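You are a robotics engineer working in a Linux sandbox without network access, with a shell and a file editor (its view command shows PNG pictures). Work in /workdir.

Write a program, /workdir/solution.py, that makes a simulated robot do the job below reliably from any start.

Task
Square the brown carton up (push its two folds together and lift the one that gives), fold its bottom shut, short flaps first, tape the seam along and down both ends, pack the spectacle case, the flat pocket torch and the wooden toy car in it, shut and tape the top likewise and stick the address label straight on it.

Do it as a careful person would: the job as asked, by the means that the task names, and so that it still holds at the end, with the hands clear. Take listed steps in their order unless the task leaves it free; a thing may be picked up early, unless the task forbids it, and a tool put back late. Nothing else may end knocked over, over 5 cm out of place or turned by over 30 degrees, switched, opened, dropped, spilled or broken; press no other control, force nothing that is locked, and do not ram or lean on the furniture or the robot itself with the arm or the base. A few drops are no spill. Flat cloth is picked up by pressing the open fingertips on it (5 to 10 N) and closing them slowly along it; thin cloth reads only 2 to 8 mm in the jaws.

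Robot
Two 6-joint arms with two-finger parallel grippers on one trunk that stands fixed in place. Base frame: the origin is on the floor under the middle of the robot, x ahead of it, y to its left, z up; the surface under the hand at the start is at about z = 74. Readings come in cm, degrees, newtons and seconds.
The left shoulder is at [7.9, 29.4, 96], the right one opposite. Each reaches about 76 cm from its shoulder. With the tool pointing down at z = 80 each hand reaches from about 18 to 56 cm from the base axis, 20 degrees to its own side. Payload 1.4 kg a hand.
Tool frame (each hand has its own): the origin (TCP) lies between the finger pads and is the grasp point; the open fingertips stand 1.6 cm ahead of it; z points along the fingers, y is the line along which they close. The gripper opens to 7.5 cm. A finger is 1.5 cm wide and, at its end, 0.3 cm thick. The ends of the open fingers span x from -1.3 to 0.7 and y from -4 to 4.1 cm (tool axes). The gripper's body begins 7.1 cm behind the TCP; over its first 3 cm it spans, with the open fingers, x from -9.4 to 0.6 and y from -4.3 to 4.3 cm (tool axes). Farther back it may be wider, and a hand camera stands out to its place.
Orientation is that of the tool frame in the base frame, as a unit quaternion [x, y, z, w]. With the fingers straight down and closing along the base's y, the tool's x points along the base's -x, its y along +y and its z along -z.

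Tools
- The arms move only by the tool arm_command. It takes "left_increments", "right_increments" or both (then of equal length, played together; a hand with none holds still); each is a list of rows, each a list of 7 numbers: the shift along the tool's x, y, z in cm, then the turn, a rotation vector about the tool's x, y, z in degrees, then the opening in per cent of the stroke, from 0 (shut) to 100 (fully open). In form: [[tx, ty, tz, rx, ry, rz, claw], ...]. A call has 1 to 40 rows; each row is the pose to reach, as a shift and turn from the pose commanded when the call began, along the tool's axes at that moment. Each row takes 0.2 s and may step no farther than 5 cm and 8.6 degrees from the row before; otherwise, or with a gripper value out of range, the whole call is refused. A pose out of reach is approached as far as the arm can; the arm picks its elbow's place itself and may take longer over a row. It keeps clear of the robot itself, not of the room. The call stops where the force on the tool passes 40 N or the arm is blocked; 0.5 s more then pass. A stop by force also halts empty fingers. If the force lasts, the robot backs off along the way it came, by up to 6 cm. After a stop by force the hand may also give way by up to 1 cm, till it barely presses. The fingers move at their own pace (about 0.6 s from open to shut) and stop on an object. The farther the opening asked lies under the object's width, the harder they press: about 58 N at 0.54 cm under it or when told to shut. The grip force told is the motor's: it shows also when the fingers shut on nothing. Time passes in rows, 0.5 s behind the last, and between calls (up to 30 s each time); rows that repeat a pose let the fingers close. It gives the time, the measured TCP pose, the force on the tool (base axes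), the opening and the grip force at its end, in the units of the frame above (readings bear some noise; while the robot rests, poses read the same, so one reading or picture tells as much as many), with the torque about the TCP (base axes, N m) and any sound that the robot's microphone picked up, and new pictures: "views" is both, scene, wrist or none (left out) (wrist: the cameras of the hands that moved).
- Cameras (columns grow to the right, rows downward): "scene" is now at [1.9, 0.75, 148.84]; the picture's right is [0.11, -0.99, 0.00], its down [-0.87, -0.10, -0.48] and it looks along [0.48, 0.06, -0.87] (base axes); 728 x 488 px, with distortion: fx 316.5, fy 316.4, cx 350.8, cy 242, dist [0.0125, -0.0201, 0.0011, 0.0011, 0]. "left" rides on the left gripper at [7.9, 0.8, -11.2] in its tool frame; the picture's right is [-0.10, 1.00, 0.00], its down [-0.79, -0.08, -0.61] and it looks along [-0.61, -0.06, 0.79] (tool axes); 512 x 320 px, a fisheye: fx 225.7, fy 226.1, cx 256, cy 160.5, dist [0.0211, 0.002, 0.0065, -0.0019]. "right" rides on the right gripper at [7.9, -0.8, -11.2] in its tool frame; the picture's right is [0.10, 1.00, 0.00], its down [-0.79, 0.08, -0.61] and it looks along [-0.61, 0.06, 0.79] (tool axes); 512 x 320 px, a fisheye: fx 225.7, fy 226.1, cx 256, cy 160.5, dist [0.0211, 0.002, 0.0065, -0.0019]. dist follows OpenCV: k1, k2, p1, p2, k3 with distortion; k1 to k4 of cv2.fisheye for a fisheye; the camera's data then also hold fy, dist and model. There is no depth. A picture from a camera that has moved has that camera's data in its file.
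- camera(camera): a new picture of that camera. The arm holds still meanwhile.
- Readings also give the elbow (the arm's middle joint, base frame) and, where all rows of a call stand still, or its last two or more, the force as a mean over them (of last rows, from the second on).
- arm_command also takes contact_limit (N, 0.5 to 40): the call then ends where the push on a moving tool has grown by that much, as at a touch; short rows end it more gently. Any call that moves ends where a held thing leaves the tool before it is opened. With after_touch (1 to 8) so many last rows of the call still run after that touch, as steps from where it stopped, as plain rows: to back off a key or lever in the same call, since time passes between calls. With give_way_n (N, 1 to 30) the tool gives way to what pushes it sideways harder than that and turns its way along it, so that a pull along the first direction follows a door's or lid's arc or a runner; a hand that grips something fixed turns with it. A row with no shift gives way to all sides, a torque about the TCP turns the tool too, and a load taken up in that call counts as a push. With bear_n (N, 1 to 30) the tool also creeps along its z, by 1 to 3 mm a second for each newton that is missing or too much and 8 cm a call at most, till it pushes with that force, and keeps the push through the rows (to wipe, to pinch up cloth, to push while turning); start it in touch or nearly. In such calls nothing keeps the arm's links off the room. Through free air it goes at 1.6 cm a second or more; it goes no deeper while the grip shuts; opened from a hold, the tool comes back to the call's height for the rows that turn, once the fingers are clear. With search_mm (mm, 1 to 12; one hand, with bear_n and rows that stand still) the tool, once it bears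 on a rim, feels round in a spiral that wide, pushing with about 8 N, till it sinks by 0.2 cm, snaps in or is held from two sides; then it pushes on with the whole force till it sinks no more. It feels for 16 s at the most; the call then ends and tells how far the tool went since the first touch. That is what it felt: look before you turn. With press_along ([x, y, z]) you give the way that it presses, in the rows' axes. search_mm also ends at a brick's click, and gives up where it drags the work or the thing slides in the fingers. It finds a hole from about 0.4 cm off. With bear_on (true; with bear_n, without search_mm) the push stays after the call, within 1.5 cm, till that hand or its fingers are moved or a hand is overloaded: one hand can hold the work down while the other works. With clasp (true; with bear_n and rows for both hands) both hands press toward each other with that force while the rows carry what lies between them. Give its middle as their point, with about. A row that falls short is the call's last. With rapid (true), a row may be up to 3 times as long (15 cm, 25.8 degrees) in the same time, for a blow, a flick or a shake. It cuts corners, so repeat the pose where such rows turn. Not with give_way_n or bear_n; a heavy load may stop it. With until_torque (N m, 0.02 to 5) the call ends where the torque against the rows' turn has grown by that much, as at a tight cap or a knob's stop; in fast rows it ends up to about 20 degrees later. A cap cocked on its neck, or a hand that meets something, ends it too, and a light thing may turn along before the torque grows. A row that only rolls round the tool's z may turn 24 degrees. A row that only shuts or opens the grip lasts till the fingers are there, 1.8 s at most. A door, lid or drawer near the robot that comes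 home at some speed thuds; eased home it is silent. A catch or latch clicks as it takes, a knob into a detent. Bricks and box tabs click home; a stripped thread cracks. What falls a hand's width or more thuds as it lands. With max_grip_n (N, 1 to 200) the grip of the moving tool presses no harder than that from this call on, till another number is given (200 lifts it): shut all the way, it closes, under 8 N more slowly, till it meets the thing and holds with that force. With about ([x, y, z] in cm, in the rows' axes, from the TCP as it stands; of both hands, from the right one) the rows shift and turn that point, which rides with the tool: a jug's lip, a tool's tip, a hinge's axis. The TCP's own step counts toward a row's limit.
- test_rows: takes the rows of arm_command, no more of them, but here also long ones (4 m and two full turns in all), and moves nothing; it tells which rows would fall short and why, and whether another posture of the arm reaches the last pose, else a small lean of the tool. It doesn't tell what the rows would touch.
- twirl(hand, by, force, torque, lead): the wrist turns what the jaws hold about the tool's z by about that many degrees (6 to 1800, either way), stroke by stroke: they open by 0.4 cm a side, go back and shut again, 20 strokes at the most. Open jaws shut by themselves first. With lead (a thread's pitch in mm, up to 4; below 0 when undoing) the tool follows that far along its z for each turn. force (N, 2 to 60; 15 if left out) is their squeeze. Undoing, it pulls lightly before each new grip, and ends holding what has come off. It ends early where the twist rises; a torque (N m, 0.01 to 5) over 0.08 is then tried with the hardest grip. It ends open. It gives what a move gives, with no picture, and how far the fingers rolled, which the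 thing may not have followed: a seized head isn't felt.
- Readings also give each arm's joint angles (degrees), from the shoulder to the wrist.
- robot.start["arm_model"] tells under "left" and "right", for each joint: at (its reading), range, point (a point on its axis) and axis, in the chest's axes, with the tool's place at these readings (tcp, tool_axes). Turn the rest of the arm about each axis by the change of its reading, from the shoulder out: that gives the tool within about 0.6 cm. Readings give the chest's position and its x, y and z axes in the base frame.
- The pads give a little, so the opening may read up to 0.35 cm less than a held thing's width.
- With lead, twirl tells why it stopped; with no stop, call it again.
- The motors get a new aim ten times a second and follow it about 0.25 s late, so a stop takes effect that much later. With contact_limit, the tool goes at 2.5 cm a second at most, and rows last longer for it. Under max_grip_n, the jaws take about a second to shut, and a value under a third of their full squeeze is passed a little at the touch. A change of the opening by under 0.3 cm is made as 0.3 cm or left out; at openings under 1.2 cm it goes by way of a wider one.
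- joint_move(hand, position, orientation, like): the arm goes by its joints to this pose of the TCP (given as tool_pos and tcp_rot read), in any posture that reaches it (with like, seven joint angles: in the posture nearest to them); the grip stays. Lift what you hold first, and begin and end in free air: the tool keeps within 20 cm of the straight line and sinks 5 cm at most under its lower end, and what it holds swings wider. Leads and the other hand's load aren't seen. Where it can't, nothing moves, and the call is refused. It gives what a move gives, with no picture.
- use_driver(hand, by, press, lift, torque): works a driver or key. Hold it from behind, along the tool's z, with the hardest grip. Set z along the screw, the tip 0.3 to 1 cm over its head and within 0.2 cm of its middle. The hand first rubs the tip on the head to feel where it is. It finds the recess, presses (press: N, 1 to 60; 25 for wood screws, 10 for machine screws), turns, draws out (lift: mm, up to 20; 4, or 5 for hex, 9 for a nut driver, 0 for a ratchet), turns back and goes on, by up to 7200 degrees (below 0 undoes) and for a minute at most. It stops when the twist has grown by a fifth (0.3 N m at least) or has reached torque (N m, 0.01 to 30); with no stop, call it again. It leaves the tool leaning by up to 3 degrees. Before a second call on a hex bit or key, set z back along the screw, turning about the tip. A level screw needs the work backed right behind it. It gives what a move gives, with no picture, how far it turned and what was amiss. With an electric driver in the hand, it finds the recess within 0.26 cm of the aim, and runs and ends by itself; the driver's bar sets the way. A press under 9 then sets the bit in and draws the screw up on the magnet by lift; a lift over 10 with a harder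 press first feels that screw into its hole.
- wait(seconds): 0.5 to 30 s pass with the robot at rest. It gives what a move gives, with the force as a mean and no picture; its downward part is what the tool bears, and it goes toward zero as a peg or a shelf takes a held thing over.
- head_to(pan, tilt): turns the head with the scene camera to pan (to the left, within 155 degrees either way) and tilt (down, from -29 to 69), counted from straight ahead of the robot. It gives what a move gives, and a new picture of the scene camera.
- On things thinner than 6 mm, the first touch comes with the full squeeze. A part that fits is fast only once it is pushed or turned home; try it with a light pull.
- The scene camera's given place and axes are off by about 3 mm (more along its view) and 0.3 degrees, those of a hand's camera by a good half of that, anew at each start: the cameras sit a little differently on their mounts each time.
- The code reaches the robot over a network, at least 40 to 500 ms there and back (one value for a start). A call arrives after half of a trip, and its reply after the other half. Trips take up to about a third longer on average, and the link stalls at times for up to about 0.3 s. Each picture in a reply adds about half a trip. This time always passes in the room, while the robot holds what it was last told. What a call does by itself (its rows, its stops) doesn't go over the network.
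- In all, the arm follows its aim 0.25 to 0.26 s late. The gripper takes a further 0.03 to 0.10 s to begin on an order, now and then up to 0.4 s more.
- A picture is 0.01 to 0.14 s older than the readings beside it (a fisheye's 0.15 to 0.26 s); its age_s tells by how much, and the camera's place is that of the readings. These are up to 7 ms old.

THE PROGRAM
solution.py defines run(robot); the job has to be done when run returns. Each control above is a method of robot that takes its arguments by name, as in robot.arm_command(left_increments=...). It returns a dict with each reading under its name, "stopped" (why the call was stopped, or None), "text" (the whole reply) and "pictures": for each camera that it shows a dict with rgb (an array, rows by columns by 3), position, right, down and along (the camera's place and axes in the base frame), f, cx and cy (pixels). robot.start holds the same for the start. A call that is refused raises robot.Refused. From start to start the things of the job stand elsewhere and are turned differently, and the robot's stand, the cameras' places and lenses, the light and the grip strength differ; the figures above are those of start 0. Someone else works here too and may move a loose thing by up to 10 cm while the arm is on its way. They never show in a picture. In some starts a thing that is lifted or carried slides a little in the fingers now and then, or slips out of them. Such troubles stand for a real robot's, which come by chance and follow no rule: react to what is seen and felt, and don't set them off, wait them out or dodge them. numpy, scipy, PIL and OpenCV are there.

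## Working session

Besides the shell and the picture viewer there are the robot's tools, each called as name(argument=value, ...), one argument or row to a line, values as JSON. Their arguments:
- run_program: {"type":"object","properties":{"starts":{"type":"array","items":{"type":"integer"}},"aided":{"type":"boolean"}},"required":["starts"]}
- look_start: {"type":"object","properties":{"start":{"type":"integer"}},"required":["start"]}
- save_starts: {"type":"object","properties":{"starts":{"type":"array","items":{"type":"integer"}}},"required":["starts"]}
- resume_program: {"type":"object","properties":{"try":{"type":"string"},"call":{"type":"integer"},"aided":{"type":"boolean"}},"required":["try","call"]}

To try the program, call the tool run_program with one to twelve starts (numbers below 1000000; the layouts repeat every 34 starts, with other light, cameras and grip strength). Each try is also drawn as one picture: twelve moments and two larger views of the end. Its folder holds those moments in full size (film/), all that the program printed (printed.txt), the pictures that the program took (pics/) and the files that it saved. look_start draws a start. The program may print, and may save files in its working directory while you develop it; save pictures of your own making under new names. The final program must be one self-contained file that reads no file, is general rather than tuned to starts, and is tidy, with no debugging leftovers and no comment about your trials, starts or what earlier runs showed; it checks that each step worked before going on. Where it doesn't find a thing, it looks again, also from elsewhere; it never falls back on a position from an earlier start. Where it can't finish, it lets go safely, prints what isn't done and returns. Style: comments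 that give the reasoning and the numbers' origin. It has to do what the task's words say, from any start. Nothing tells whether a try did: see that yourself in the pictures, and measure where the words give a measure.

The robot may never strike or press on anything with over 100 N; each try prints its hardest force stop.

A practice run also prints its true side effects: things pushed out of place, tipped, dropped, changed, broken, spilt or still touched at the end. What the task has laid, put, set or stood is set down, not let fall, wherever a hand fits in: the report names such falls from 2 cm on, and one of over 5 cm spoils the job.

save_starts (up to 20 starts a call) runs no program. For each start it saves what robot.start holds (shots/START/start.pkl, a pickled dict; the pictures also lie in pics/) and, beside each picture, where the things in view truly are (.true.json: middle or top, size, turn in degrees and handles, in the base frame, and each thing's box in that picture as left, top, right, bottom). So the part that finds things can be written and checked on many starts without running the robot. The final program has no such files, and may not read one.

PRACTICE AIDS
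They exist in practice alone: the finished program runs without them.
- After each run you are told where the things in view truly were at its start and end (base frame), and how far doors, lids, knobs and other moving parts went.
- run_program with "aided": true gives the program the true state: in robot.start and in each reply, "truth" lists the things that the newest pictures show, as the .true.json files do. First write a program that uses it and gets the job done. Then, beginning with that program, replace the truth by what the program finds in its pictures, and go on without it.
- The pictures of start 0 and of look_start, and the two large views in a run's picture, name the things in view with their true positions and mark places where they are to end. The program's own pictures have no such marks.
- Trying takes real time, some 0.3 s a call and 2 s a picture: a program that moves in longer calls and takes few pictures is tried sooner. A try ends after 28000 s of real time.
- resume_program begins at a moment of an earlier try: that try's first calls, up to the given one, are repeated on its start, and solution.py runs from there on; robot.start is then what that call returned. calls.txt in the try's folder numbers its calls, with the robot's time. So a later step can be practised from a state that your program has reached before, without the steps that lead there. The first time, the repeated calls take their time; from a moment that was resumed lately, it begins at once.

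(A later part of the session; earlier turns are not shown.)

run_program(
  starts=[140,144,145,148,150,152,168,188,189,190,194,199],
  aided=true,
)

```text
start 140: the program ran to its end; ended at 1614 s after 740 calls; force stops 0; side effects: none; picture: runs/086_start140/film.png
truly, at the start (base frame, cm): brown carton middle [37.9, -21.1, 74.2], turned -88.0 degrees; spectacle case middle [51.0, 26.0, 75.7], turned 169.0 degrees; brown carton inside top [33.4, -21.2, 82.3], turned -88.0 degrees; flat pocket torch middle [44.8, 5.6, 75.5], turned 157.0 degrees; wooden toy car middle [27.9, 3.4, 75.9], turned 78.0 degrees; address label middle [58.3, 6.6, 81.5], turned -118.0 degrees; brown carton left bottom flap middle [29.0, -18.4, 74.8], turned to 0.0 degrees (shut 90.0, open 0.0); brown carton front bottom flap middle [28.7, -21.4, 74.2], turned to 0.0 degrees (shut 90.0, open 0.0); brown carton left wall middle [37.8, -18.1, 74.8], turned to 2.0 degrees (shut 90.0, open 0.0); brown carton left top flap middle [46.5, -17.8, 74.8], turned to 0.0 degrees (shut 90.0, open 0.0); brown carton back bottom flap middle [29.3, -37.4, 75.1], turned to 0.0 degrees (shut 90.0, open 0.0); brown carton front top flap middle [47.0, -20.8, 74.2], turned to 0.0 degrees (shut 90.0, open 0.0); brown carton back wall middle [38.4, -37.1, 75.1], turned to 178.0 degrees (shut 90.0, open 0.0); brown carton back top flap middle [47.6, -36.7, 75.1], turned to 0.0 degrees (shut 90.0, open 0.0)
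truly, at the end (base frame, cm): brown carton middle [48.1, -13.7, 79.2], turned -43.0 degrees; address label middle [44.5, -16.3, 84.5], turned -135.0 degrees
truly, parts that move: brown carton left bottom flap turns from 90 (shut) to 0 (open) degrees: 0 at the start, -8.2 to 93 on the way, 89.7 at the end; brown carton front bottom flap turns from 90 (shut) to 0 (open) degrees: 0 at the start, -38.9 to 90.3 on the way, 90 at the end; brown carton left wall turns from 90 (shut) to 0 (open) degrees: 2 at the start, 2 to 133.4 on the way, 89.8 at the end; brown carton left top flap turns from 90 (shut) to 0 (open) degrees: 0 at the start, -3.3 to 90 on the way, 90 at the end; brown carton back bottom flap turns from 90 (shut) to 0 (open) degrees: 0 at the start, -4.8 to 90.3 on the way, 90 at the end; brown carton front top flap turns from 90 (shut) to 0 (open) degrees: 0 at the start, -37.8 to 90.3 on the way, 90.2 at the end; brown carton back wall turns from 90 (shut) to 0 (open) degrees: 178 at the start, 46.6 to 178 on the way, 90.2 at the end; brown carton back top flap turns from 90 (shut) to 0 (open) degrees: 0 at the start, -40.1 to 90.3 on the way, 90.3 at the end

start 144: the program ran to its end; ended at 940 s after 420 calls; force stops 2, the hardest at 40 N; side effects: none; picture: runs/086_start144/film.png
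truly, at the start (base frame, cm): brown carton middle [52.0, -17.0, 74.2], turned -90.0 degrees; spectacle case middle [45.7, 24.6, 75.7], turned 23.0 degrees; brown carton inside top [47.5, -17.0, 82.3], turned -90.0 degrees; flat pocket torch middle [55.4, -1.6, 75.5], turned -163.0 degrees; wooden toy car middle [50.3, 13.2, 75.9], turned -11.0 degrees; address label middle [71.5, 8.0, 81.5], turned -90.0 degrees; brown carton left bottom flap middle [43.3, -14.0, 74.8], turned to 0.0 degrees (shut 90.0, open 0.0); brown carton front bottom flap middle [42.9, -17.0, 74.2], turned to 0.0 degrees (shut 90.0, open 0.0); brown carton left wall middle [52.0, -14.0, 74.8], turned to 2.0 degrees (shut 90.0, open 0.0); brown carton back bottom flap middle [42.9, -33.0, 75.1], turned to 0.0 degrees (shut 90.0, open 0.0); brown carton back wall middle [52.0, -33.0, 75.1], turned to 178.0 degrees (shut 90.0, open 0.0); brown carton left top flap middle [60.7, -14.0, 74.8], turned to 0.0 degrees (shut 90.0, open 0.0); brown carton front top flap middle [61.1, -17.0, 74.2], turned to 0.0 degrees (shut 90.0, open 0.0); brown carton back top flap middle [61.1, -33.0, 75.1], turned to 0.0 degrees (shut 90.0, open 0.0)
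truly, at the end (base frame, cm): brown carton middle [50.4, 57.4, 16.6], turned -43.0 degrees; address label middle [71.5, 8.0, 81.5], turned -90.0 degrees
truly, parts that move: brown carton left bottom flap turns from 90 (shut) to 0 (open) degrees: 0 at the start, -14 to 105.3 on the way, 90 at the end; brown carton front bottom flap turns from 90 (shut) to 0 (open) degrees: 0 at the start, -38.7 to 90.3 on the way, 90.3 at the end; brown carton left wall turns from 90 (shut) to 0 (open) degrees: 2 at the start, 2 to 129 on the way, 89.7 at the end; brown carton back bottom flap turns from 90 (shut) to 0 (open) degrees: 0 at the start, -13.6 to 90.3 on the way, 90.3 at the end; brown carton back wall turns from 90 (shut) to 0 (open) degrees: 178 at the start, 51 to 178 on the way, 90.3 at the end; brown carton left top flap turns from 90 (shut) to 0 (open) degrees: 0 at the start, -8.6 to 1.3 on the way, 1.3 at the end; brown carton front top flap turns from 90 (shut) to 0 (open) degrees: 0 at the start, 0 to 19.7 on the way, 8.3 at the end; brown carton back top flap turns from 90 (shut) to 0 (open) degrees: 0 at the start, -12.4 to 7.5 on the way, -4.8 at the end

start 145: the program ran to its end; ended at 3920 s after 2285 calls; force stops 0; side effects: none; picture: runs/086_start145/film.png
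truly, at the start (base frame, cm): brown carton middle [34.7, -10.1, 74.2], turned -88.0 degrees; spectacle case middle [27.8, 28.4, 75.7], turned 161.0 degrees; brown carton inside top [30.3, -10.3, 82.3], turned -88.0 degrees; flat pocket torch middle [48.2, 21.3, 75.5], turned 55.0 degrees; wooden toy car middle [35.1, 13.2, 75.9], turned -26.0 degrees; address label middle [59.4, 11.4, 81.5], turned -82.0 degrees; brown carton left wall middle [34.6, -7.1, 74.8], turned to 2.0 degrees (shut 90.0, open 0.0); brown carton left bottom flap middle [25.9, -7.4, 74.8], turned to 0.0 degrees (shut 90.0, open 0.0); brown carton front bottom flap middle [25.6, -10.4, 74.2], turned to 0.0 degrees (shut 90.0, open 0.0); brown carton left top flap middle [43.4, -6.8, 74.8], turned to 0.0 degrees (shut 90.0, open 0.0); brown carton front top flap middle [43.9, -9.8, 74.2], turned to 0.0 degrees (shut 90.0, open 0.0); brown carton back wall middle [35.3, -26.1, 75.1], turned to 178.0 degrees (shut 90.0, open 0.0); brown carton back bottom flap middle [26.2, -26.4, 75.1], turned to 0.0 degrees (shut 90.0, open 0.0); brown carton back top flap middle [44.4, -25.8, 75.1], turned to 0.0 degrees (shut 90.0, open 0.0); label feeder middle [62.0, 11.8, 77.7], turned -82.0 degrees; carton leaflet middle [70.1, -21.1, 87.3], turned -97.0 degrees
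truly, at the end (base frame, cm): brown carton middle [33.3, -39.9, 74.2], turned -116.0 degrees; spectacle case middle [27.8, 28.4, 75.7], turned 161.0 degrees; brown carton inside top [29.3, -37.9, 82.3], turned -116.0 degrees; flat pocket torch middle [48.2, 21.3, 75.5], turned 55.0 degrees; wooden toy car middle [35.1, 13.2, 75.9], turned -26.0 degrees; address label middle [59.4, 11.4, 81.5], turned -82.0 degrees; brown carton back bottom flap middle [18.2, -50.3, 75.1], turned to 0.0 degrees (shut 90.0, open 0.0); brown carton back wall middle [26.4, -54.3, 75.1], turned to 178.0 degrees (shut 90.0, open 0.0); brown carton back top flap middle [34.7, -58.2, 75.1], turned to 0.5 degrees (shut 90.0, open 0.0); brown carton front bottom flap middle [25.1, -35.9, 74.2], turned to 0.0 degrees (shut 90.0, open 0.0); brown carton left bottom flap middle [26.8, -33.4, 74.8], turned to 0.1 degrees (shut 90.0, open 0.0); brown carton left wall middle [34.7, -37.2, 74.8], turned to 2.0 degrees (shut 90.0, open 0.0)
truly, parts that move: brown carton left wall turns from 90 (shut) to 0 (open) degrees: 2 at the start, 2 to 2 on the way, 2 at the end; brown carton left bottom flap turns from 90 (shut) to 0 (open) degrees: 0 at the start, 0 to 0.1 on the way, 0.1 at the end; brown carton front bottom flap turns from 90 (shut) to 0 (open) degrees: 0 at the start, 0 to 0 on the way, 0 at the end; brown carton left top flap turns from 90 (shut) to 0 (open) degrees: 0 at the start, 0 to 0 on the way, 0 at the end; brown carton front top flap turns from 90 (shut) to 0 (open) degrees: 0 at the start, 0 to 0 on the way, 0 at the end; brown carton back wall turns from 90 (shut) to 0 (open) degrees: 178 at the start, 178 to 178 on the way, 178 at the end; brown carton back bottom flap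 turns from 90 (shut) to 0 (open) degrees: 0 at the start, 0 to 0 on the way, 0 at the end; brown carton back top flap turns from 90 (shut) to 0 (open) degrees: 0 at the start, 0 to 0.5 on the way, 0.5 at the end

start 148: the program ran to its end; ended at 231 s after 131 calls; force stops 1, the hardest at 44 N; side effects: none; picture: runs/086_start148/film.png
truly, at the start (base frame, cm): brown carton middle [34.3, -13.2, 74.2], turned -73.0 degrees; spectacle case middle [32.4, 22.1, 75.7], turned 146.0 degrees; brown carton inside top [30.0, -14.4, 82.3], turned -73.0 degrees; flat pocket torch middle [46.6, 5.8, 75.5], turned 14.0 degrees; wooden toy car middle [46.5, 17.5, 75.9], turned 98.0 degrees; address label middle [61.7, 6.5, 81.5], turned -76.0 degrees; brown carton left wall middle [33.4, -10.3, 74.8], turned to 2.0 degrees (shut 90.0, open 0.0); brown carton back wall middle [38.9, -28.5, 75.1], turned to 178.0 degrees (shut 90.0, open 0.0); brown carton front bottom flap middle [25.6, -15.8, 74.2], turned to 0.0 degrees (shut 90.0, open 0.0); brown carton left bottom flap middle [25.1, -12.8, 74.8], turned to 0.0 degrees (shut 90.0, open 0.0); brown carton back bottom flap middle [30.1, -31.1, 75.1], turned to 0.0 degrees (shut 90.0, open 0.0); brown carton front top flap middle [43.1, -10.5, 74.2], turned to 0.0 degrees (shut 90.0, open 0.0); brown carton left top flap middle [41.8, -7.8, 74.8], turned to 0.0 degrees (shut 90.0, open 0.0); brown carton back top flap middle [47.6, -25.8, 75.1], turned to 0.0 degrees (shut 90.0, open 0.0); carton leaflet middle [63.9, -29.6, 87.3], turned -89.0 degrees; label feeder middle [64.2, 7.1, 77.7], turned -76.0 degrees
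truly, at the end (base frame, cm): brown carton middle [39.9, -2.7, 74.2], turned -112.0 degrees; spectacle case middle [32.4, 22.1, 75.7], turned 146.0 degrees; brown carton inside top [35.8, -1.1, 82.3], turned -112.0 degrees; flat pocket torch middle [54.9, 21.0, 75.5], turned 59.0 degrees; wooden toy car middle [45.5, 24.2, 75.9], turned 62.0 degrees; address label middle [61.7, 6.5, 81.5], turned -76.0 degrees; blue tape gun middle [38.8, -63.7, 76.9], turned -7.0 degrees
truly, parts that move: brown carton left wall turns from 90 (shut) to 0 (open) degrees: 2 at the start, 2 to 116.2 on the way, 63.6 at the end; brown carton back wall turns from 90 (shut) to 0 (open) degrees: 178 at the start, 63.8 to 178 on the way, 116.4 at the end; brown carton front bottom flap turns from 90 (shut) to 0 (open) degrees: 0 at the start, 0 to 0 on the way, 0 at the end; brown carton left bottom flap turns from 90 (shut) to 0 (open) degrees: 0 at the start, 0 to 0 on the way, 0 at the end; brown carton back bottom flap turns from 90 (shut) to 0 (open) degrees: 0 at the start, 0 to 0 on the way, 0 at the end; brown carton front top flap turns from 90 (shut) to 0 (open) degrees: 0 at the start, 0 to 0.1 on the way, 0.1 at the end; brown carton left top flap turns from 90 (shut) to 0 (open) degrees: 0 at the start, 0 to 7.2 on the way, 1.4 at the end; brown carton back top flap turns from 90 (shut) to 0 (open) degrees: 0 at the start, -1.3 to 0 on the way, -1.2 at the end

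start 150: the program ran to its end; ended at 1579 s after 732 calls; force stops 25, the hardest at 211625 N; side effects: lost label feed tipped; lost label feed is still touched; pressed on the robot itself with the arm or base; pressed on post bench with the arm or base; picture: runs/086_start150/film.png
truly, at the start (base frame, cm): brown carton middle [50.5, -13.2, 74.2], turned -97.0 degrees; spectacle case middle [51.3, 35.7, 75.7], turned 123.0 degrees; brown carton inside top [46.1, -12.7, 82.3], turned -97.0 degrees; flat pocket torch middle [54.3, 10.9, 75.5], turned 149.0 degrees; wooden toy car middle [41.7, 20.2, 75.9], turned -150.0 degrees; address label middle [67.1, 25.5, 81.5], turned -74.0 degrees; brown carton left bottom flap middle [42.2, -9.2, 74.8], turned to 0.0 degrees (shut 90.0, open 0.0); brown carton front bottom flap middle [41.5, -12.1, 74.2], turned to 0.0 degrees (shut 90.0, open 0.0); brown carton back bottom flap middle [39.6, -28.0, 75.1], turned to 0.0 degrees (shut 90.0, open 0.0); brown carton left wall middle [50.9, -10.2, 74.8], turned to 2.0 degrees (shut 90.0, open 0.0); brown carton back wall middle [48.6, -29.1, 75.1], turned to 178.0 degrees (shut 90.0, open 0.0); brown carton left top flap middle [59.6, -11.3, 74.8], turned to 0.0 degrees (shut 90.0, open 0.0); brown carton front top flap middle [59.6, -14.3, 74.2], turned to 0.0 degrees (shut 90.0, open 0.0)
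truly, at the end (base frame, cm): brown carton middle [91.8, 7.5, 80.3], turned -175.0 degrees; brown carton inside top [92.4, -0.9, 84.2], turned -175.0 degrees; address label middle [74.8, 26.0, 74.0], turned 175.0 degrees; label feeder middle [62.7, 23.6, 79.9], turned -52.0 degrees; brown carton front bottom flap middle [92.1, 3.1, 85.6], turned to 82.9 degrees (shut 90.0, open 0.0); brown carton front top flap middle [92.1, 3.8, 74.7], turned to 86.2 degrees (shut 90.0, open 0.0); brown carton right bottom flap middle [85.6, -1.3, 84.5], turned to 89.5 degrees (shut 90.0, open 0.0); brown carton right wall middle [81.6, -1.5, 79.8], turned to 92.1 degrees (shut 90.0, open 0.0); brown carton right top flap middle [85.6, -0.7, 75.1], turned to 89.4 degrees (shut 90.0, open 0.0); brown carton back bottom flap middle [93.4, -5.1, 85.0], turned to 83.0 degrees (shut 90.0, open 0.0); brown carton left top flap middle [99.8, 0.1, 75.1], turned to 89.6 degrees (shut 90.0, open 0.0); brown carton back top flap middle [93.3, -4.4, 74.2], turned to 86.4 degrees (shut 90.0, open 0.0); brown carton left wall middle [103.9, 0.2, 79.8], turned to 92.1 degrees (shut 90.0, open 0.0)
truly, parts that move: brown carton left bottom flap turns from 90 (shut) to 0 (open) degrees: 0 at the start, -0.4 to 96.2 on the way, 89.7 at the end; brown carton front bottom flap turns from 90 (shut) to 0 (open) degrees: 0 at the start, -35 to 90.3 on the way, 82.9 at the end; brown carton back bottom flap turns from 90 (shut) to 0 (open) degrees: 0 at the start, -13.3 to 90.3 on the way, 83 at the end; brown carton left wall turns from 90 (shut) to 0 (open) degrees: 2 at the start, 2 to 133.1 on the way, 92.1 at the end; brown carton back wall turns from 90 (shut) to 0 (open) degrees: 178 at the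 start, 46.9 to 178 on the way, 87.9 at the end; brown carton left top flap turns from 90 (shut) to 0 (open) degrees: 0 at the start, -1.4 to 90 on the way, 89.6 at the end; brown carton front top flap turns from 90 (shut) to 0 (open) degrees: 0 at the start, -37.8 to 90.3 on the way, 86.2 at the end; brown carton back top flap turns from 90 (shut) to 0 (open) degrees: 0 at the start, -41.3 to 90 on the way, 86.4 at the end

start 152: the program ran to its end; ended at 1766 s after 761 calls; force stops 0; side effects: none; picture: runs/086_start152/film.png
truly, at the start (base frame, cm): brown carton middle [55.1, -23.1, 74.2], turned -103.0 degrees; spectacle case middle [53.8, 17.9, 75.7], turned -160.0 degrees; brown carton inside top [50.8, -22.1, 82.3], turned -103.0 degrees; flat pocket torch middle [59.7, 0.1, 75.5], turned -79.0 degrees; wooden toy car middle [46.6, -2.5, 75.9], turned -172.0 degrees; address label middle [75.8, -6.2, 81.5], turned -89.0 degrees; brown carton front bottom flap middle [46.2, -21.1, 74.2], turned to 0.0 degrees (shut 90.0, open 0.0); brown carton left bottom flap middle [47.2, -18.2, 74.8], turned to 0.0 degrees (shut 90.0, open 0.0); brown carton back bottom flap middle [42.7, -36.7, 75.1], turned to 0.0 degrees (shut 90.0, open 0.0); brown carton right bottom flap middle [42.5, -39.7, 74.5], turned to -0.0 degrees (shut 90.0, open 0.0); brown carton left wall middle [55.8, -20.1, 74.8], turned to 2.0 degrees (shut 90.0, open 0.0); brown carton back wall middle [51.6, -38.7, 75.1], turned to 178.0 degrees (shut 90.0, open 0.0); brown carton left top flap middle [64.3, -22.0, 74.8], turned to 0.0 degrees (shut 90.0, open 0.0); brown carton front top flap middle [64.0, -25.1, 74.2], turned to 0.0 degrees (shut 90.0, open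 0.0); brown carton back top flap middle [60.6, -40.7, 75.1], turned to 0.0 degrees (shut 90.0, open 0.0)
truly, at the end (base frame, cm): brown carton middle [51.8, -12.5, 79.2], turned -50.0 degrees; address label middle [47.5, -15.2, 84.5], turned -140.0 degrees
truly, parts that move: brown carton front bottom flap turns from 90 (shut) to 0 (open) degrees: 0 at the start, -37.8 to 90.3 on the way, 89.7 at the end; brown carton left bottom flap turns from 90 (shut) to 0 (open) degrees: 0 at the start, -2.2 to 91.2 on the way, 89.7 at the end; brown carton back bottom flap turns from 90 (shut) to 0 (open) degrees: 0 at the start, -5.7 to 90.3 on the way, 89.7 at the end; brown carton right bottom flap turns from 90 (shut) to 0 (open) degrees: -0 at the start, -0 to 109.7 on the way, 89.7 at the end; brown carton left wall turns from 90 (shut) to 0 (open) degrees: 2 at the start, 2 to 131.3 on the way, 89.8 at the end; brown carton back wall turns from 90 (shut) to 0 (open) degrees: 178 at the start, 48.7 to 178 on the way, 90.2 at the end; brown carton left top flap turns from 90 (shut) to 0 (open) degrees: 0 at the start, -2 to 90 on the way, 89.7 at the end; brown carton front top flap turns from 90 (shut) to 0 (open) degrees: 0 at the start, -38.9 to 90.3 on the way, 90 at the end

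start 168: the program ran to its end; ended at 1771 s after 773 calls; force stops 0; side effects: none; picture: runs/086_start168/film.png
truly, at the start (base frame, cm): brown carton middle [51.9, -22.9, 74.2], turned -88.0 degrees; spectacle case middle [47.7, 3.0, 75.7], turned -125.0 degrees; brown carton inside top [47.4, -23.0, 82.3], turned -88.0 degrees; flat pocket torch middle [71.0, -21.0, 75.5], turned 137.0 degrees; wooden toy car middle [36.2, -2.2, 75.9], turned 99.0 degrees; address label middle [75.4, 1.1, 81.5], turned -80.0 degrees; brown carton left bottom flap middle [43.0, -20.2, 74.8], turned to 0.0 degrees (shut 90.0, open 0.0); brown carton front bottom flap middle [42.8, -23.2, 74.2], turned to 0.0 degrees (shut 90.0, open 0.0); brown carton back bottom flap middle [43.5, -39.2, 75.1], turned to 0.0 degrees (shut 90.0, open 0.0); brown carton left wall middle [51.8, -19.8, 74.8], turned to 2.0 degrees (shut 90.0, open 0.0); brown carton back wall middle [52.6, -38.8, 75.1], turned to 178.0 degrees (shut 90.0, open 0.0); brown carton left top flap middle [60.5, -19.5, 74.8], turned to 0.0 degrees (shut 90.0, open 0.0); brown carton front top flap middle [61.0, -22.5, 74.2], turned to 0.0 degrees (shut 90.0, open 0.0); brown carton back top flap middle [61.7, -38.4, 75.1], turned to 0.0 degrees (shut 90.0, open 0.0)
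truly, at the end (base frame, cm): brown carton middle [50.9, -13.7, 79.2], turned -51.0 degrees; address label middle [46.7, -16.3, 84.5], turned -138.0 degrees
truly, parts that move: brown carton left bottom flap turns from 90 (shut) to 0 (open) degrees: 0 at the start, 0 to 95.8 on the way, 89.7 at the end; brown carton front bottom flap turns from 90 (shut) to 0 (open) degrees: 0 at the start, -38.1 to 90.3 on the way, 89.9 at the end; brown carton back bottom flap turns from 90 (shut) to 0 (open) degrees: 0 at the start, -1.2 to 90.3 on the way, 90 at the end; brown carton left wall turns from 90 (shut) to 0 (open) degrees: 2 at the start, 2 to 133.4 on the way, 89.8 at the end; brown carton back wall turns from 90 (shut) to 0 (open) degrees: 178 at the start, 46.6 to 178 on the way, 90.2 at the end; brown carton left top flap turns from 90 (shut) to 0 (open) degrees: 0 at the start, 0 to 93.3 on the way, 89.9 at the end; brown carton front top flap turns from 90 (shut) to 0 (open) degrees: 0 at the start, -32 to 90.3 on the way, 90.1 at the end; brown carton back top flap turns from 90 (shut) to 0 (open) degrees: 0 at the start, -41.1 to 90.3 on the way, 90.2 at the end

start 188: the program ran to its end; ended at 1724 s after 763 calls; force stops 0; side effects: none; picture: runs/086_start188/film.png
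truly, at the start (base frame, cm): brown carton middle [51.8, -16.8, 74.2], turned -79.0 degrees; spectacle case middle [55.4, 18.2, 75.7], turned 170.0 degrees; brown carton inside top [47.5, -17.6, 82.3], turned -79.0 degrees; flat pocket torch middle [50.6, 5.7, 75.5], turned 97.0 degrees; wooden toy car middle [38.0, 15.9, 75.9], turned 63.0 degrees; address label middle [73.9, 8.9, 81.5], turned -121.0 degrees; brown carton left bottom flap middle [42.7, -15.5, 74.8], turned to 0.0 degrees (shut 90.0, open 0.0); brown carton front bottom flap middle [42.9, -18.5, 74.2], turned to 0.0 degrees (shut 90.0, open 0.0); brown carton back bottom flap middle [45.8, -34.2, 75.1], turned to 0.0 degrees (shut 90.0, open 0.0); brown carton left wall middle [51.3, -13.8, 74.8], turned to 2.0 degrees (shut 90.0, open 0.0); brown carton back wall middle [54.8, -32.5, 75.1], turned to 178.0 degrees (shut 90.0, open 0.0); brown carton left top flap middle [59.9, -12.2, 74.8], turned to 0.0 degrees (shut 90.0, open 0.0); brown carton front top flap middle [60.8, -15.1, 74.2], turned to 0.0 degrees (shut 90.0, open 0.0); brown carton back top flap middle [63.8, -30.8, 75.1], turned to 0.0 degrees (shut 90.0, open 0.0)
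truly, at the end (base frame, cm): brown carton middle [52.4, -11.6, 79.2], turned -45.0 degrees; address label middle [48.5, -14.3, 84.5], turned -134.0 degrees
truly, parts that move: brown carton left bottom flap turns from 90 (shut) to 0 (open) degrees: 0 at the start, -5.6 to 91.5 on the way, 89.7 at the end; brown carton front bottom flap turns from 90 (shut) to 0 (open) degrees: 0 at the start, -37.8 to 90.3 on the way, 90 at the end; brown carton back bottom flap turns from 90 (shut) to 0 (open) degrees: 0 at the start, -16 to 90.3 on the way, 90 at the end; brown carton left wall turns from 90 (shut) to 0 (open) degrees: 2 at the start, 2 to 129.8 on the way, 89.9 at the end; brown carton back wall turns from 90 (shut) to 0 (open) degrees: 178 at the start, 50.2 to 178 on the way, 90.1 at the end; brown carton left top flap turns from 90 (shut) to 0 (open) degrees: 0 at the start, -3.4 to 93.5 on the way, 90 at the end; brown carton front top flap turns from 90 (shut) to 0 (open) degrees: 0 at the start, -37.1 to 90.3 on the way, 90.2 at the end; brown carton back top flap turns from 90 (shut) to 0 (open) degrees: 0 at the start, -37.5 to 90.3 on the way, 90.3 at the end

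start 189: the program ran to its end; ended at 1719 s after 782 calls; force stops 0; side effects: none; picture: runs/086_start189/film.png
truly, at the start (base frame, cm): brown carton middle [41.9, -10.3, 74.2], turned -64.0 degrees; spectacle case middle [46.7, 39.5, 75.7], turned 26.0 degrees; brown carton inside top [37.9, -12.3, 82.3], turned -64.0 degrees; flat pocket torch middle [44.6, 9.3, 75.5], turned -173.0 degrees; wooden toy car middle [47.4, 21.2, 75.9], turned 9.0 degrees; address label middle [63.9, 18.1, 81.5], turned -112.0 degrees; brown carton left bottom flap middle [32.8, -11.5, 74.8], turned to 0.0 degrees (shut 90.0, open 0.0); brown carton front bottom flap middle [33.7, -14.3, 74.2], turned to 0.0 degrees (shut 90.0, open 0.0); brown carton left wall middle [40.6, -7.6, 74.8], turned to 2.0 degrees (shut 90.0, open 0.0); brown carton back bottom flap middle [40.8, -28.7, 75.1], turned to 0.0 degrees (shut 90.0, open 0.0); brown carton left top flap middle [48.4, -3.7, 74.8], turned to 0.0 degrees (shut 90.0, open 0.0); brown carton front top flap middle [50.1, -6.2, 74.2], turned to 0.0 degrees (shut 90.0, open 0.0); brown carton back wall middle [49.0, -24.6, 75.1], turned to 178.0 degrees (shut 90.0, open 0.0); brown carton back top flap middle [57.2, -20.6, 75.1], turned to 0.0 degrees (shut 90.0, open 0.0); label feeder middle [66.3, 17.2, 77.7], turned -112.0 degrees
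truly, at the end (base frame, cm): brown carton middle [48.6, -11.7, 79.2], turned -51.0 degrees
truly, parts that move: brown carton left bottom flap turns from 90 (shut) to 0 (open) degrees: 0 at the start, -0.1 to 97.3 on the way, 89.7 at the end; brown carton front bottom flap turns from 90 (shut) to 0 (open) degrees: 0 at the start, -38.9 to 90.3 on the way, 89.9 at the end; brown carton left wall turns from 90 (shut) to 0 (open) degrees: 2 at the start, 2 to 128.7 on the way, 89.8 at the end; brown carton back bottom flap turns from 90 (shut) to 0 (open) degrees: 0 at the start, -13 to 90.3 on the way, 89.9 at the end; brown carton left top flap turns from 90 (shut) to 0 (open) degrees: 0 at the start, -0.7 to 90 on the way, 90 at the end; brown carton front top flap turns from 90 (shut) to 0 (open) degrees: 0 at the start, -32.9 to 90.3 on the way, 90.1 at the end; brown carton back wall turns from 90 (shut) to 0 (open) degrees: 178 at the start, 51.3 to 178 on the way, 90.2 at the end; brown carton back top flap turns from 90 (shut) to 0 (open) degrees: 0 at the start, -38 to 90.3 on the way, 90.3 at the end

start 190: the program ran to its end; ended at 924 s after 437 calls; force stops 3, the hardest at 48 N; side effects: none; picture: runs/086_start190/film.png
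truly, at the start (base frame, cm): brown carton middle [47.2, -10.7, 74.2], turned -68.0 degrees; spectacle case middle [44.3, 32.7, 75.7], turned 171.0 degrees; brown carton inside top [43.0, -12.4, 82.3], turned -68.0 degrees; flat pocket torch middle [54.4, 11.1, 75.5], turned 143.0 degrees; wooden toy car middle [40.5, 12.3, 75.9], turned 93.0 degrees; address label middle [67.2, 21.6, 81.5], turned -82.0 degrees; brown carton left bottom flap middle [37.9, -11.2, 74.8], turned to 0.0 degrees (shut 90.0, open 0.0); brown carton front bottom flap middle [38.7, -14.2, 74.2], turned to 0.0 degrees (shut 90.0, open 0.0); brown carton left wall middle [46.0, -7.9, 74.8], turned to 2.0 degrees (shut 90.0, open 0.0); brown carton back bottom flap middle [44.8, -29.0, 75.1], turned to 0.0 degrees (shut 90.0, open 0.0); label feeder middle [69.8, 22.0, 77.7], turned -82.0 degrees; brown carton left top flap middle [54.1, -4.6, 74.8], turned to 0.0 degrees (shut 90.0, open 0.0); brown carton front top flap middle [55.6, -7.2, 74.2], turned to 0.0 degrees (shut 90.0, open 0.0); brown carton back wall middle [53.3, -25.5, 75.1], turned to 178.0 degrees (shut 90.0, open 0.0); brown carton back top flap middle [61.7, -22.0, 75.1], turned to 0.0 degrees (shut 90.0, open 0.0)
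truly, at the end (base frame, cm): brown carton middle [55.7, -17.5, 75.0], turned -62.0 degrees; spectacle case middle [44.3, 32.7, 75.7], turned 171.0 degrees; brown carton inside top [52.5, -19.2, 83.6], turned -62.0 degrees; flat pocket torch middle [54.4, 11.1, 75.5], turned 143.0 degrees; wooden toy car middle [40.5, 12.3, 75.9], turned 93.0 degrees; address label middle [67.2, 21.6, 81.5], turned -82.0 degrees
truly, parts that move: brown carton left bottom flap turns from 90 (shut) to 0 (open) degrees: 0 at the start, -3.7 to 96.5 on the way, 55.5 at the end; brown carton front bottom flap turns from 90 (shut) to 0 (open) degrees: 0 at the start, -37.6 to 3 on the way, -14.9 at the end; brown carton left wall turns from 90 (shut) to 0 (open) degrees: 2 at the start, 2 to 127.8 on the way, 77.7 at the end; brown carton back bottom flap turns from 90 (shut) to 0 (open) degrees: 0 at the start, -33.7 to 6.1 on the way, -13.1 at the end; brown carton left top flap turns from 90 (shut) to 0 (open) degrees: 0 at the start, -1.5 to 1.7 on the way, 1.4 at the end; brown carton front top flap turns from 90 (shut) to 0 (open) degrees: 0 at the start, -2.8 to 9.3 on the way, 2.6 at the end; brown carton back wall turns from 90 (shut) to 0 (open) degrees: 178 at the start, 52.2 to 178 on the way, 102.3 at the end; brown carton back top flap turns from 90 (shut) to 0 (open) degrees: 0 at the start, -0.3 to 2 on the way, 0.7 at the end

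start 194: the program ran to its end; ended at 1928 s after 801 calls; force stops 1, the hardest at 40 N; side effects: none; picture: runs/086_start194/film.png
truly, at the start (base frame, cm): brown carton middle [52.0, -17.0, 74.2], turned -90.0 degrees; spectacle case middle [55.7, 23.6, 75.7], turned -130.0 degrees; brown carton inside top [47.5, -17.0, 82.3], turned -90.0 degrees; flat pocket torch middle [56.4, 1.4, 75.5], turned -152.0 degrees; wooden toy car middle [37.8, 12.6, 75.9], turned 51.0 degrees; address label middle [71.5, 8.0, 81.5], turned -90.0 degrees; brown carton left bottom flap middle [43.3, -14.0, 74.8], turned to 0.0 degrees (shut 90.0, open 0.0); brown carton front bottom flap middle [42.9, -17.0, 74.2], turned to 0.0 degrees (shut 90.0, open 0.0); brown carton left wall middle [52.0, -14.0, 74.8], turned to 2.0 degrees (shut 90.0, open 0.0); brown carton back bottom flap middle [42.9, -33.0, 75.1], turned to 0.0 degrees (shut 90.0, open 0.0); brown carton back wall middle [52.0, -33.0, 75.1], turned to 178.0 degrees (shut 90.0, open 0.0); brown carton left top flap middle [60.7, -14.0, 74.8], turned to 0.0 degrees (shut 90.0, open 0.0); brown carton front top flap middle [61.1, -17.0, 74.2], turned to 0.0 degrees (shut 90.0, open 0.0); brown carton back top flap middle [61.1, -33.0, 75.1], turned to 0.0 degrees (shut 90.0, open 0.0)
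truly, at the end (base frame, cm): brown carton middle [51.3, -14.2, 79.2], turned -53.0 degrees; address label middle [47.3, -16.8, 84.5], turned -142.0 degrees
truly, parts that move: brown carton left bottom flap turns from 90 (shut) to 0 (open) degrees: 0 at the start, -16.5 to 91.2 on the way, 89.7 at the end; brown carton front bottom flap turns from 90 (shut) to 0 (open) degrees: 0 at the start, -38.5 to 90.3 on the way, 89.9 at the end; brown carton left wall turns from 90 (shut) to 0 (open) degrees: 2 at the start, 2 to 133.8 on the way, 89.9 at the end; brown carton back bottom flap turns from 90 (shut) to 0 (open) degrees: 0 at the start, -15.1 to 90.3 on the way, 89.9 at the end; brown carton back wall turns from 90 (shut) to 0 (open) degrees: 178 at the start, 46.2 to 178 on the way, 90.1 at the end; brown carton left top flap turns from 90 (shut) to 0 (open) degrees: 0 at the start, -2.7 to 90 on the way, 90 at the end; brown carton front top flap turns from 90 (shut) to 0 (open) degrees: 0 at the start, -39.6 to 90.3 on the way, 90.1 at the end; brown carton back top flap turns from 90 (shut) to 0 (open) degrees: 0 at the start, -37.6 to 90.3 on the way, 90.3 at the end

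start 199: the program ran to its end; ended at 1749 s after 686 calls; force stops 0; side effects: none; picture: runs/086_start199/film.png
truly, at the start (base frame, cm): brown carton middle [42.5, -15.8, 74.2], turned -70.0 degrees; spectacle case middle [45.1, 26.8, 75.7], turned -104.0 degrees; brown carton inside top [38.3, -17.3, 82.3], turned -70.0 degrees; flat pocket torch middle [43.2, 4.8, 75.5], turned 172.0 degrees; wooden toy car middle [30.8, 10.3, 75.9], turned 170.0 degrees; address label middle [62.8, 15.0, 81.5], turned -63.0 degrees; brown carton left bottom flap middle [33.3, -15.9, 74.8], turned to 0.0 degrees (shut 90.0, open 0.0); brown carton front bottom flap middle [33.9, -18.9, 74.2], turned to 0.0 degrees (shut 90.0, open 0.0); brown carton left wall middle [41.5, -13.0, 74.8], turned to 2.0 degrees (shut 90.0, open 0.0); brown carton back bottom flap middle [39.3, -33.9, 75.1], turned to 0.0 degrees (shut 90.0, open 0.0); brown carton back wall middle [47.9, -30.8, 75.1], turned to 178.0 degrees (shut 90.0, open 0.0); brown carton left top flap middle [49.7, -10.0, 74.8], turned to 0.0 degrees (shut 90.0, open 0.0); brown carton front top flap middle [51.1, -12.7, 74.2], turned to 0.0 degrees (shut 90.0, open 0.0); brown carton back top flap middle [56.5, -27.7, 75.1], turned to 0.0 degrees (shut 90.0, open 0.0); blue tape gun middle [45.4, -55.1, 76.9], turned 29.0 degrees
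truly, at the end (base frame, cm): brown carton middle [49.1, -11.6, 79.2], turned -52.0 degrees
truly, parts that move: brown carton left bottom flap turns from 90 (shut) to 0 (open) degrees: 0 at the start, -1.2 to 90 on the way, 89.7 at the end; brown carton front bottom flap turns from 90 (shut) to 0 (open) degrees: 0 at the start, -37.5 to 90.3 on the way, 89.9 at the end; brown carton left wall turns from 90 (shut) to 0 (open) degrees: 2 at the start, 2 to 131.2 on the way, 89.8 at the end; brown carton back bottom flap turns from 90 (shut) to 0 (open) degrees: 0 at the start, -13.9 to 90.3 on the way, 89.9 at the end; brown carton back wall turns from 90 (shut) to 0 (open) degrees: 178 at the start, 48.8 to 178 on the way, 90.2 at the end; brown carton left top flap turns from 90 (shut) to 0 (open) degrees: 0 at the start, -2.7 to 90 on the way, 89.9 at the end; brown carton front top flap turns from 90 (shut) to 0 (open) degrees: 0 at the start, -36.3 to 90.3 on the way, 90.1 at the end; brown carton back top flap turns from 90 (shut) to 0 (open) degrees: 0 at the start, -37.5 to 90.3 on the way, 90.2 at the end
```

```bash
cd /workdir && tools/b2 086 2>&1 | cut -c1-230 | head -120
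```

```text
-- 140 (L4)
   The carton is packed, taped and labelled. 
-- 144 (L8)
   lost sight of the carton #79form_carton>set_square>take_long_flap>grasp_flap>arrive>still_there>see_again 
   #297  plan -3.6 hold the carton for the tape (7, 20, -110, -45) l reach@0=-0.5 
   #297 taping: found no way to hold the carton for the tape 
   #374 taping: the left hand has met something on its way 
   stopped in row 3  #375tape_seam>tape_once 
   stopped in row 2  #377free_hands>park 
   lost sight of the carton #393take_stock>see_again x3
   Not done: tape the bottom; turn the carton over; pack the go 
-- 145 (L9)
   the carton did not open #439form_carton>square_up x5
   Not done: square the carton up; fold the bottom shut; tape t 
-- 148 (L12)
   #3  plan -1.6 reach the carton's folds ((28, 10, 0, 0), (20, 0, 0, 0)) l label@7=-1.4 r own@5=0.4 x2
   #119  plan -4.9 stand the carton up (25, 7, -75, 6.2) l work12/ball23@1=-2.5 
   found no way to stand the carton up #121form_carton>stand_up 
   #124  plan -5.0 stand the carton up (25, 7, -75, 6.2) l work12/ball23@1=-2.5 
   found no way to stand the carton up #124form_carton>stand_up 
   #126  plan -5.1 stand the carton up (25, 7, -75, 6.2) l work12/ball23@1=-2.5 
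   found no way to stand the carton up #126form_carton>stand_up 
   #128  plan -5.1 stand the carton up (25, 7, -75, 6.2) l work12/ball23@1=-2.5 
   found no way to stand the carton up #128form_carton>stand_up 
   found no way to stand the carton up #130form_carton>stand_up 
   Not done: square the carton up; fold the bottom shut; tape t 
-- 150 (L14)
   #694 the read the left forearm leant 279027 N 
   stopped in row 2  #694stick_label>lay_label>take_label 
   #696 the comm the left forearm leant 125 N 
   stopped in row 1  #696free_hands>park>travel 
   #697 the readings the left forearm leant 65 N 
   #698 the comm the left forearm leant 61 N 
   stopped in row 1  #698free_hands>park>travel 
   #699 the comm the left forearm leant 57 N x2
   stopped in row 1  #700free_hands>park>travel 
   stopped in row 1  #731free_hands>park>travel 
   Not done: stick the label on; lay the tape gun back 
-- 152 (L16)
   The carton is packed, taped and labelled. 
-- 168 (L32)
   #3  plan -1.2 move the flat pocket torch () right [61.  6.] 
   #382  plan -99.0 move the flat pocket torch None - 
   found no way to move the flat pocket torch #421pack>pack_good>move_good>take_good>take>plan 
   The carton is packed, taped and labelled. 
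-- 188 (L18)
   The carton is packed, taped and labelled. 
-- 189 (L19)
   The carton is packed, taped and labelled. 
-- 190 (L20)
   cannot get hold of a flap #110form_carton>stand_up>grasp_flap 
   #114  plan -1.2 stand the carton up (25, 6, -65, 6.2) l work12/ball28@1=0.3 
   #114  plan -1.2 stand the carton up (25, 6, -65, 6.2) l own@0=0.1 x2
   #114  plan -1.8 stand the carton up (25, 6, -70, 6.2) l work12/ball28@1=-1.2 
   cannot get hold of a flap #166form_carton>stand_up>grasp_flap 
   #170  plan -1.2 stand the carton up (25, 6, -65, 6.2) l own@0=0.2 x2
   stopped in row 12  #264shut_end>shut_far_flap>hold_short_flaps x3
   lost sight of the carton #413shut_end>iron_long_flaps>to_bench>slide_to>see_again 
   lost sight of the carton #421take_stock>see_again 
   Not done: fold the bottom shut; tape the bottom; turn the ca 
-- 194 (L24)
   lost sight of the carton #112form_carton>set_square>take_long_flap>grasp_flap>arrive>still_there>see_again 
   The carton is packed, taped and labelled. 
-- 199 (L29)
   The carton is packed, taped and labelled. 
```

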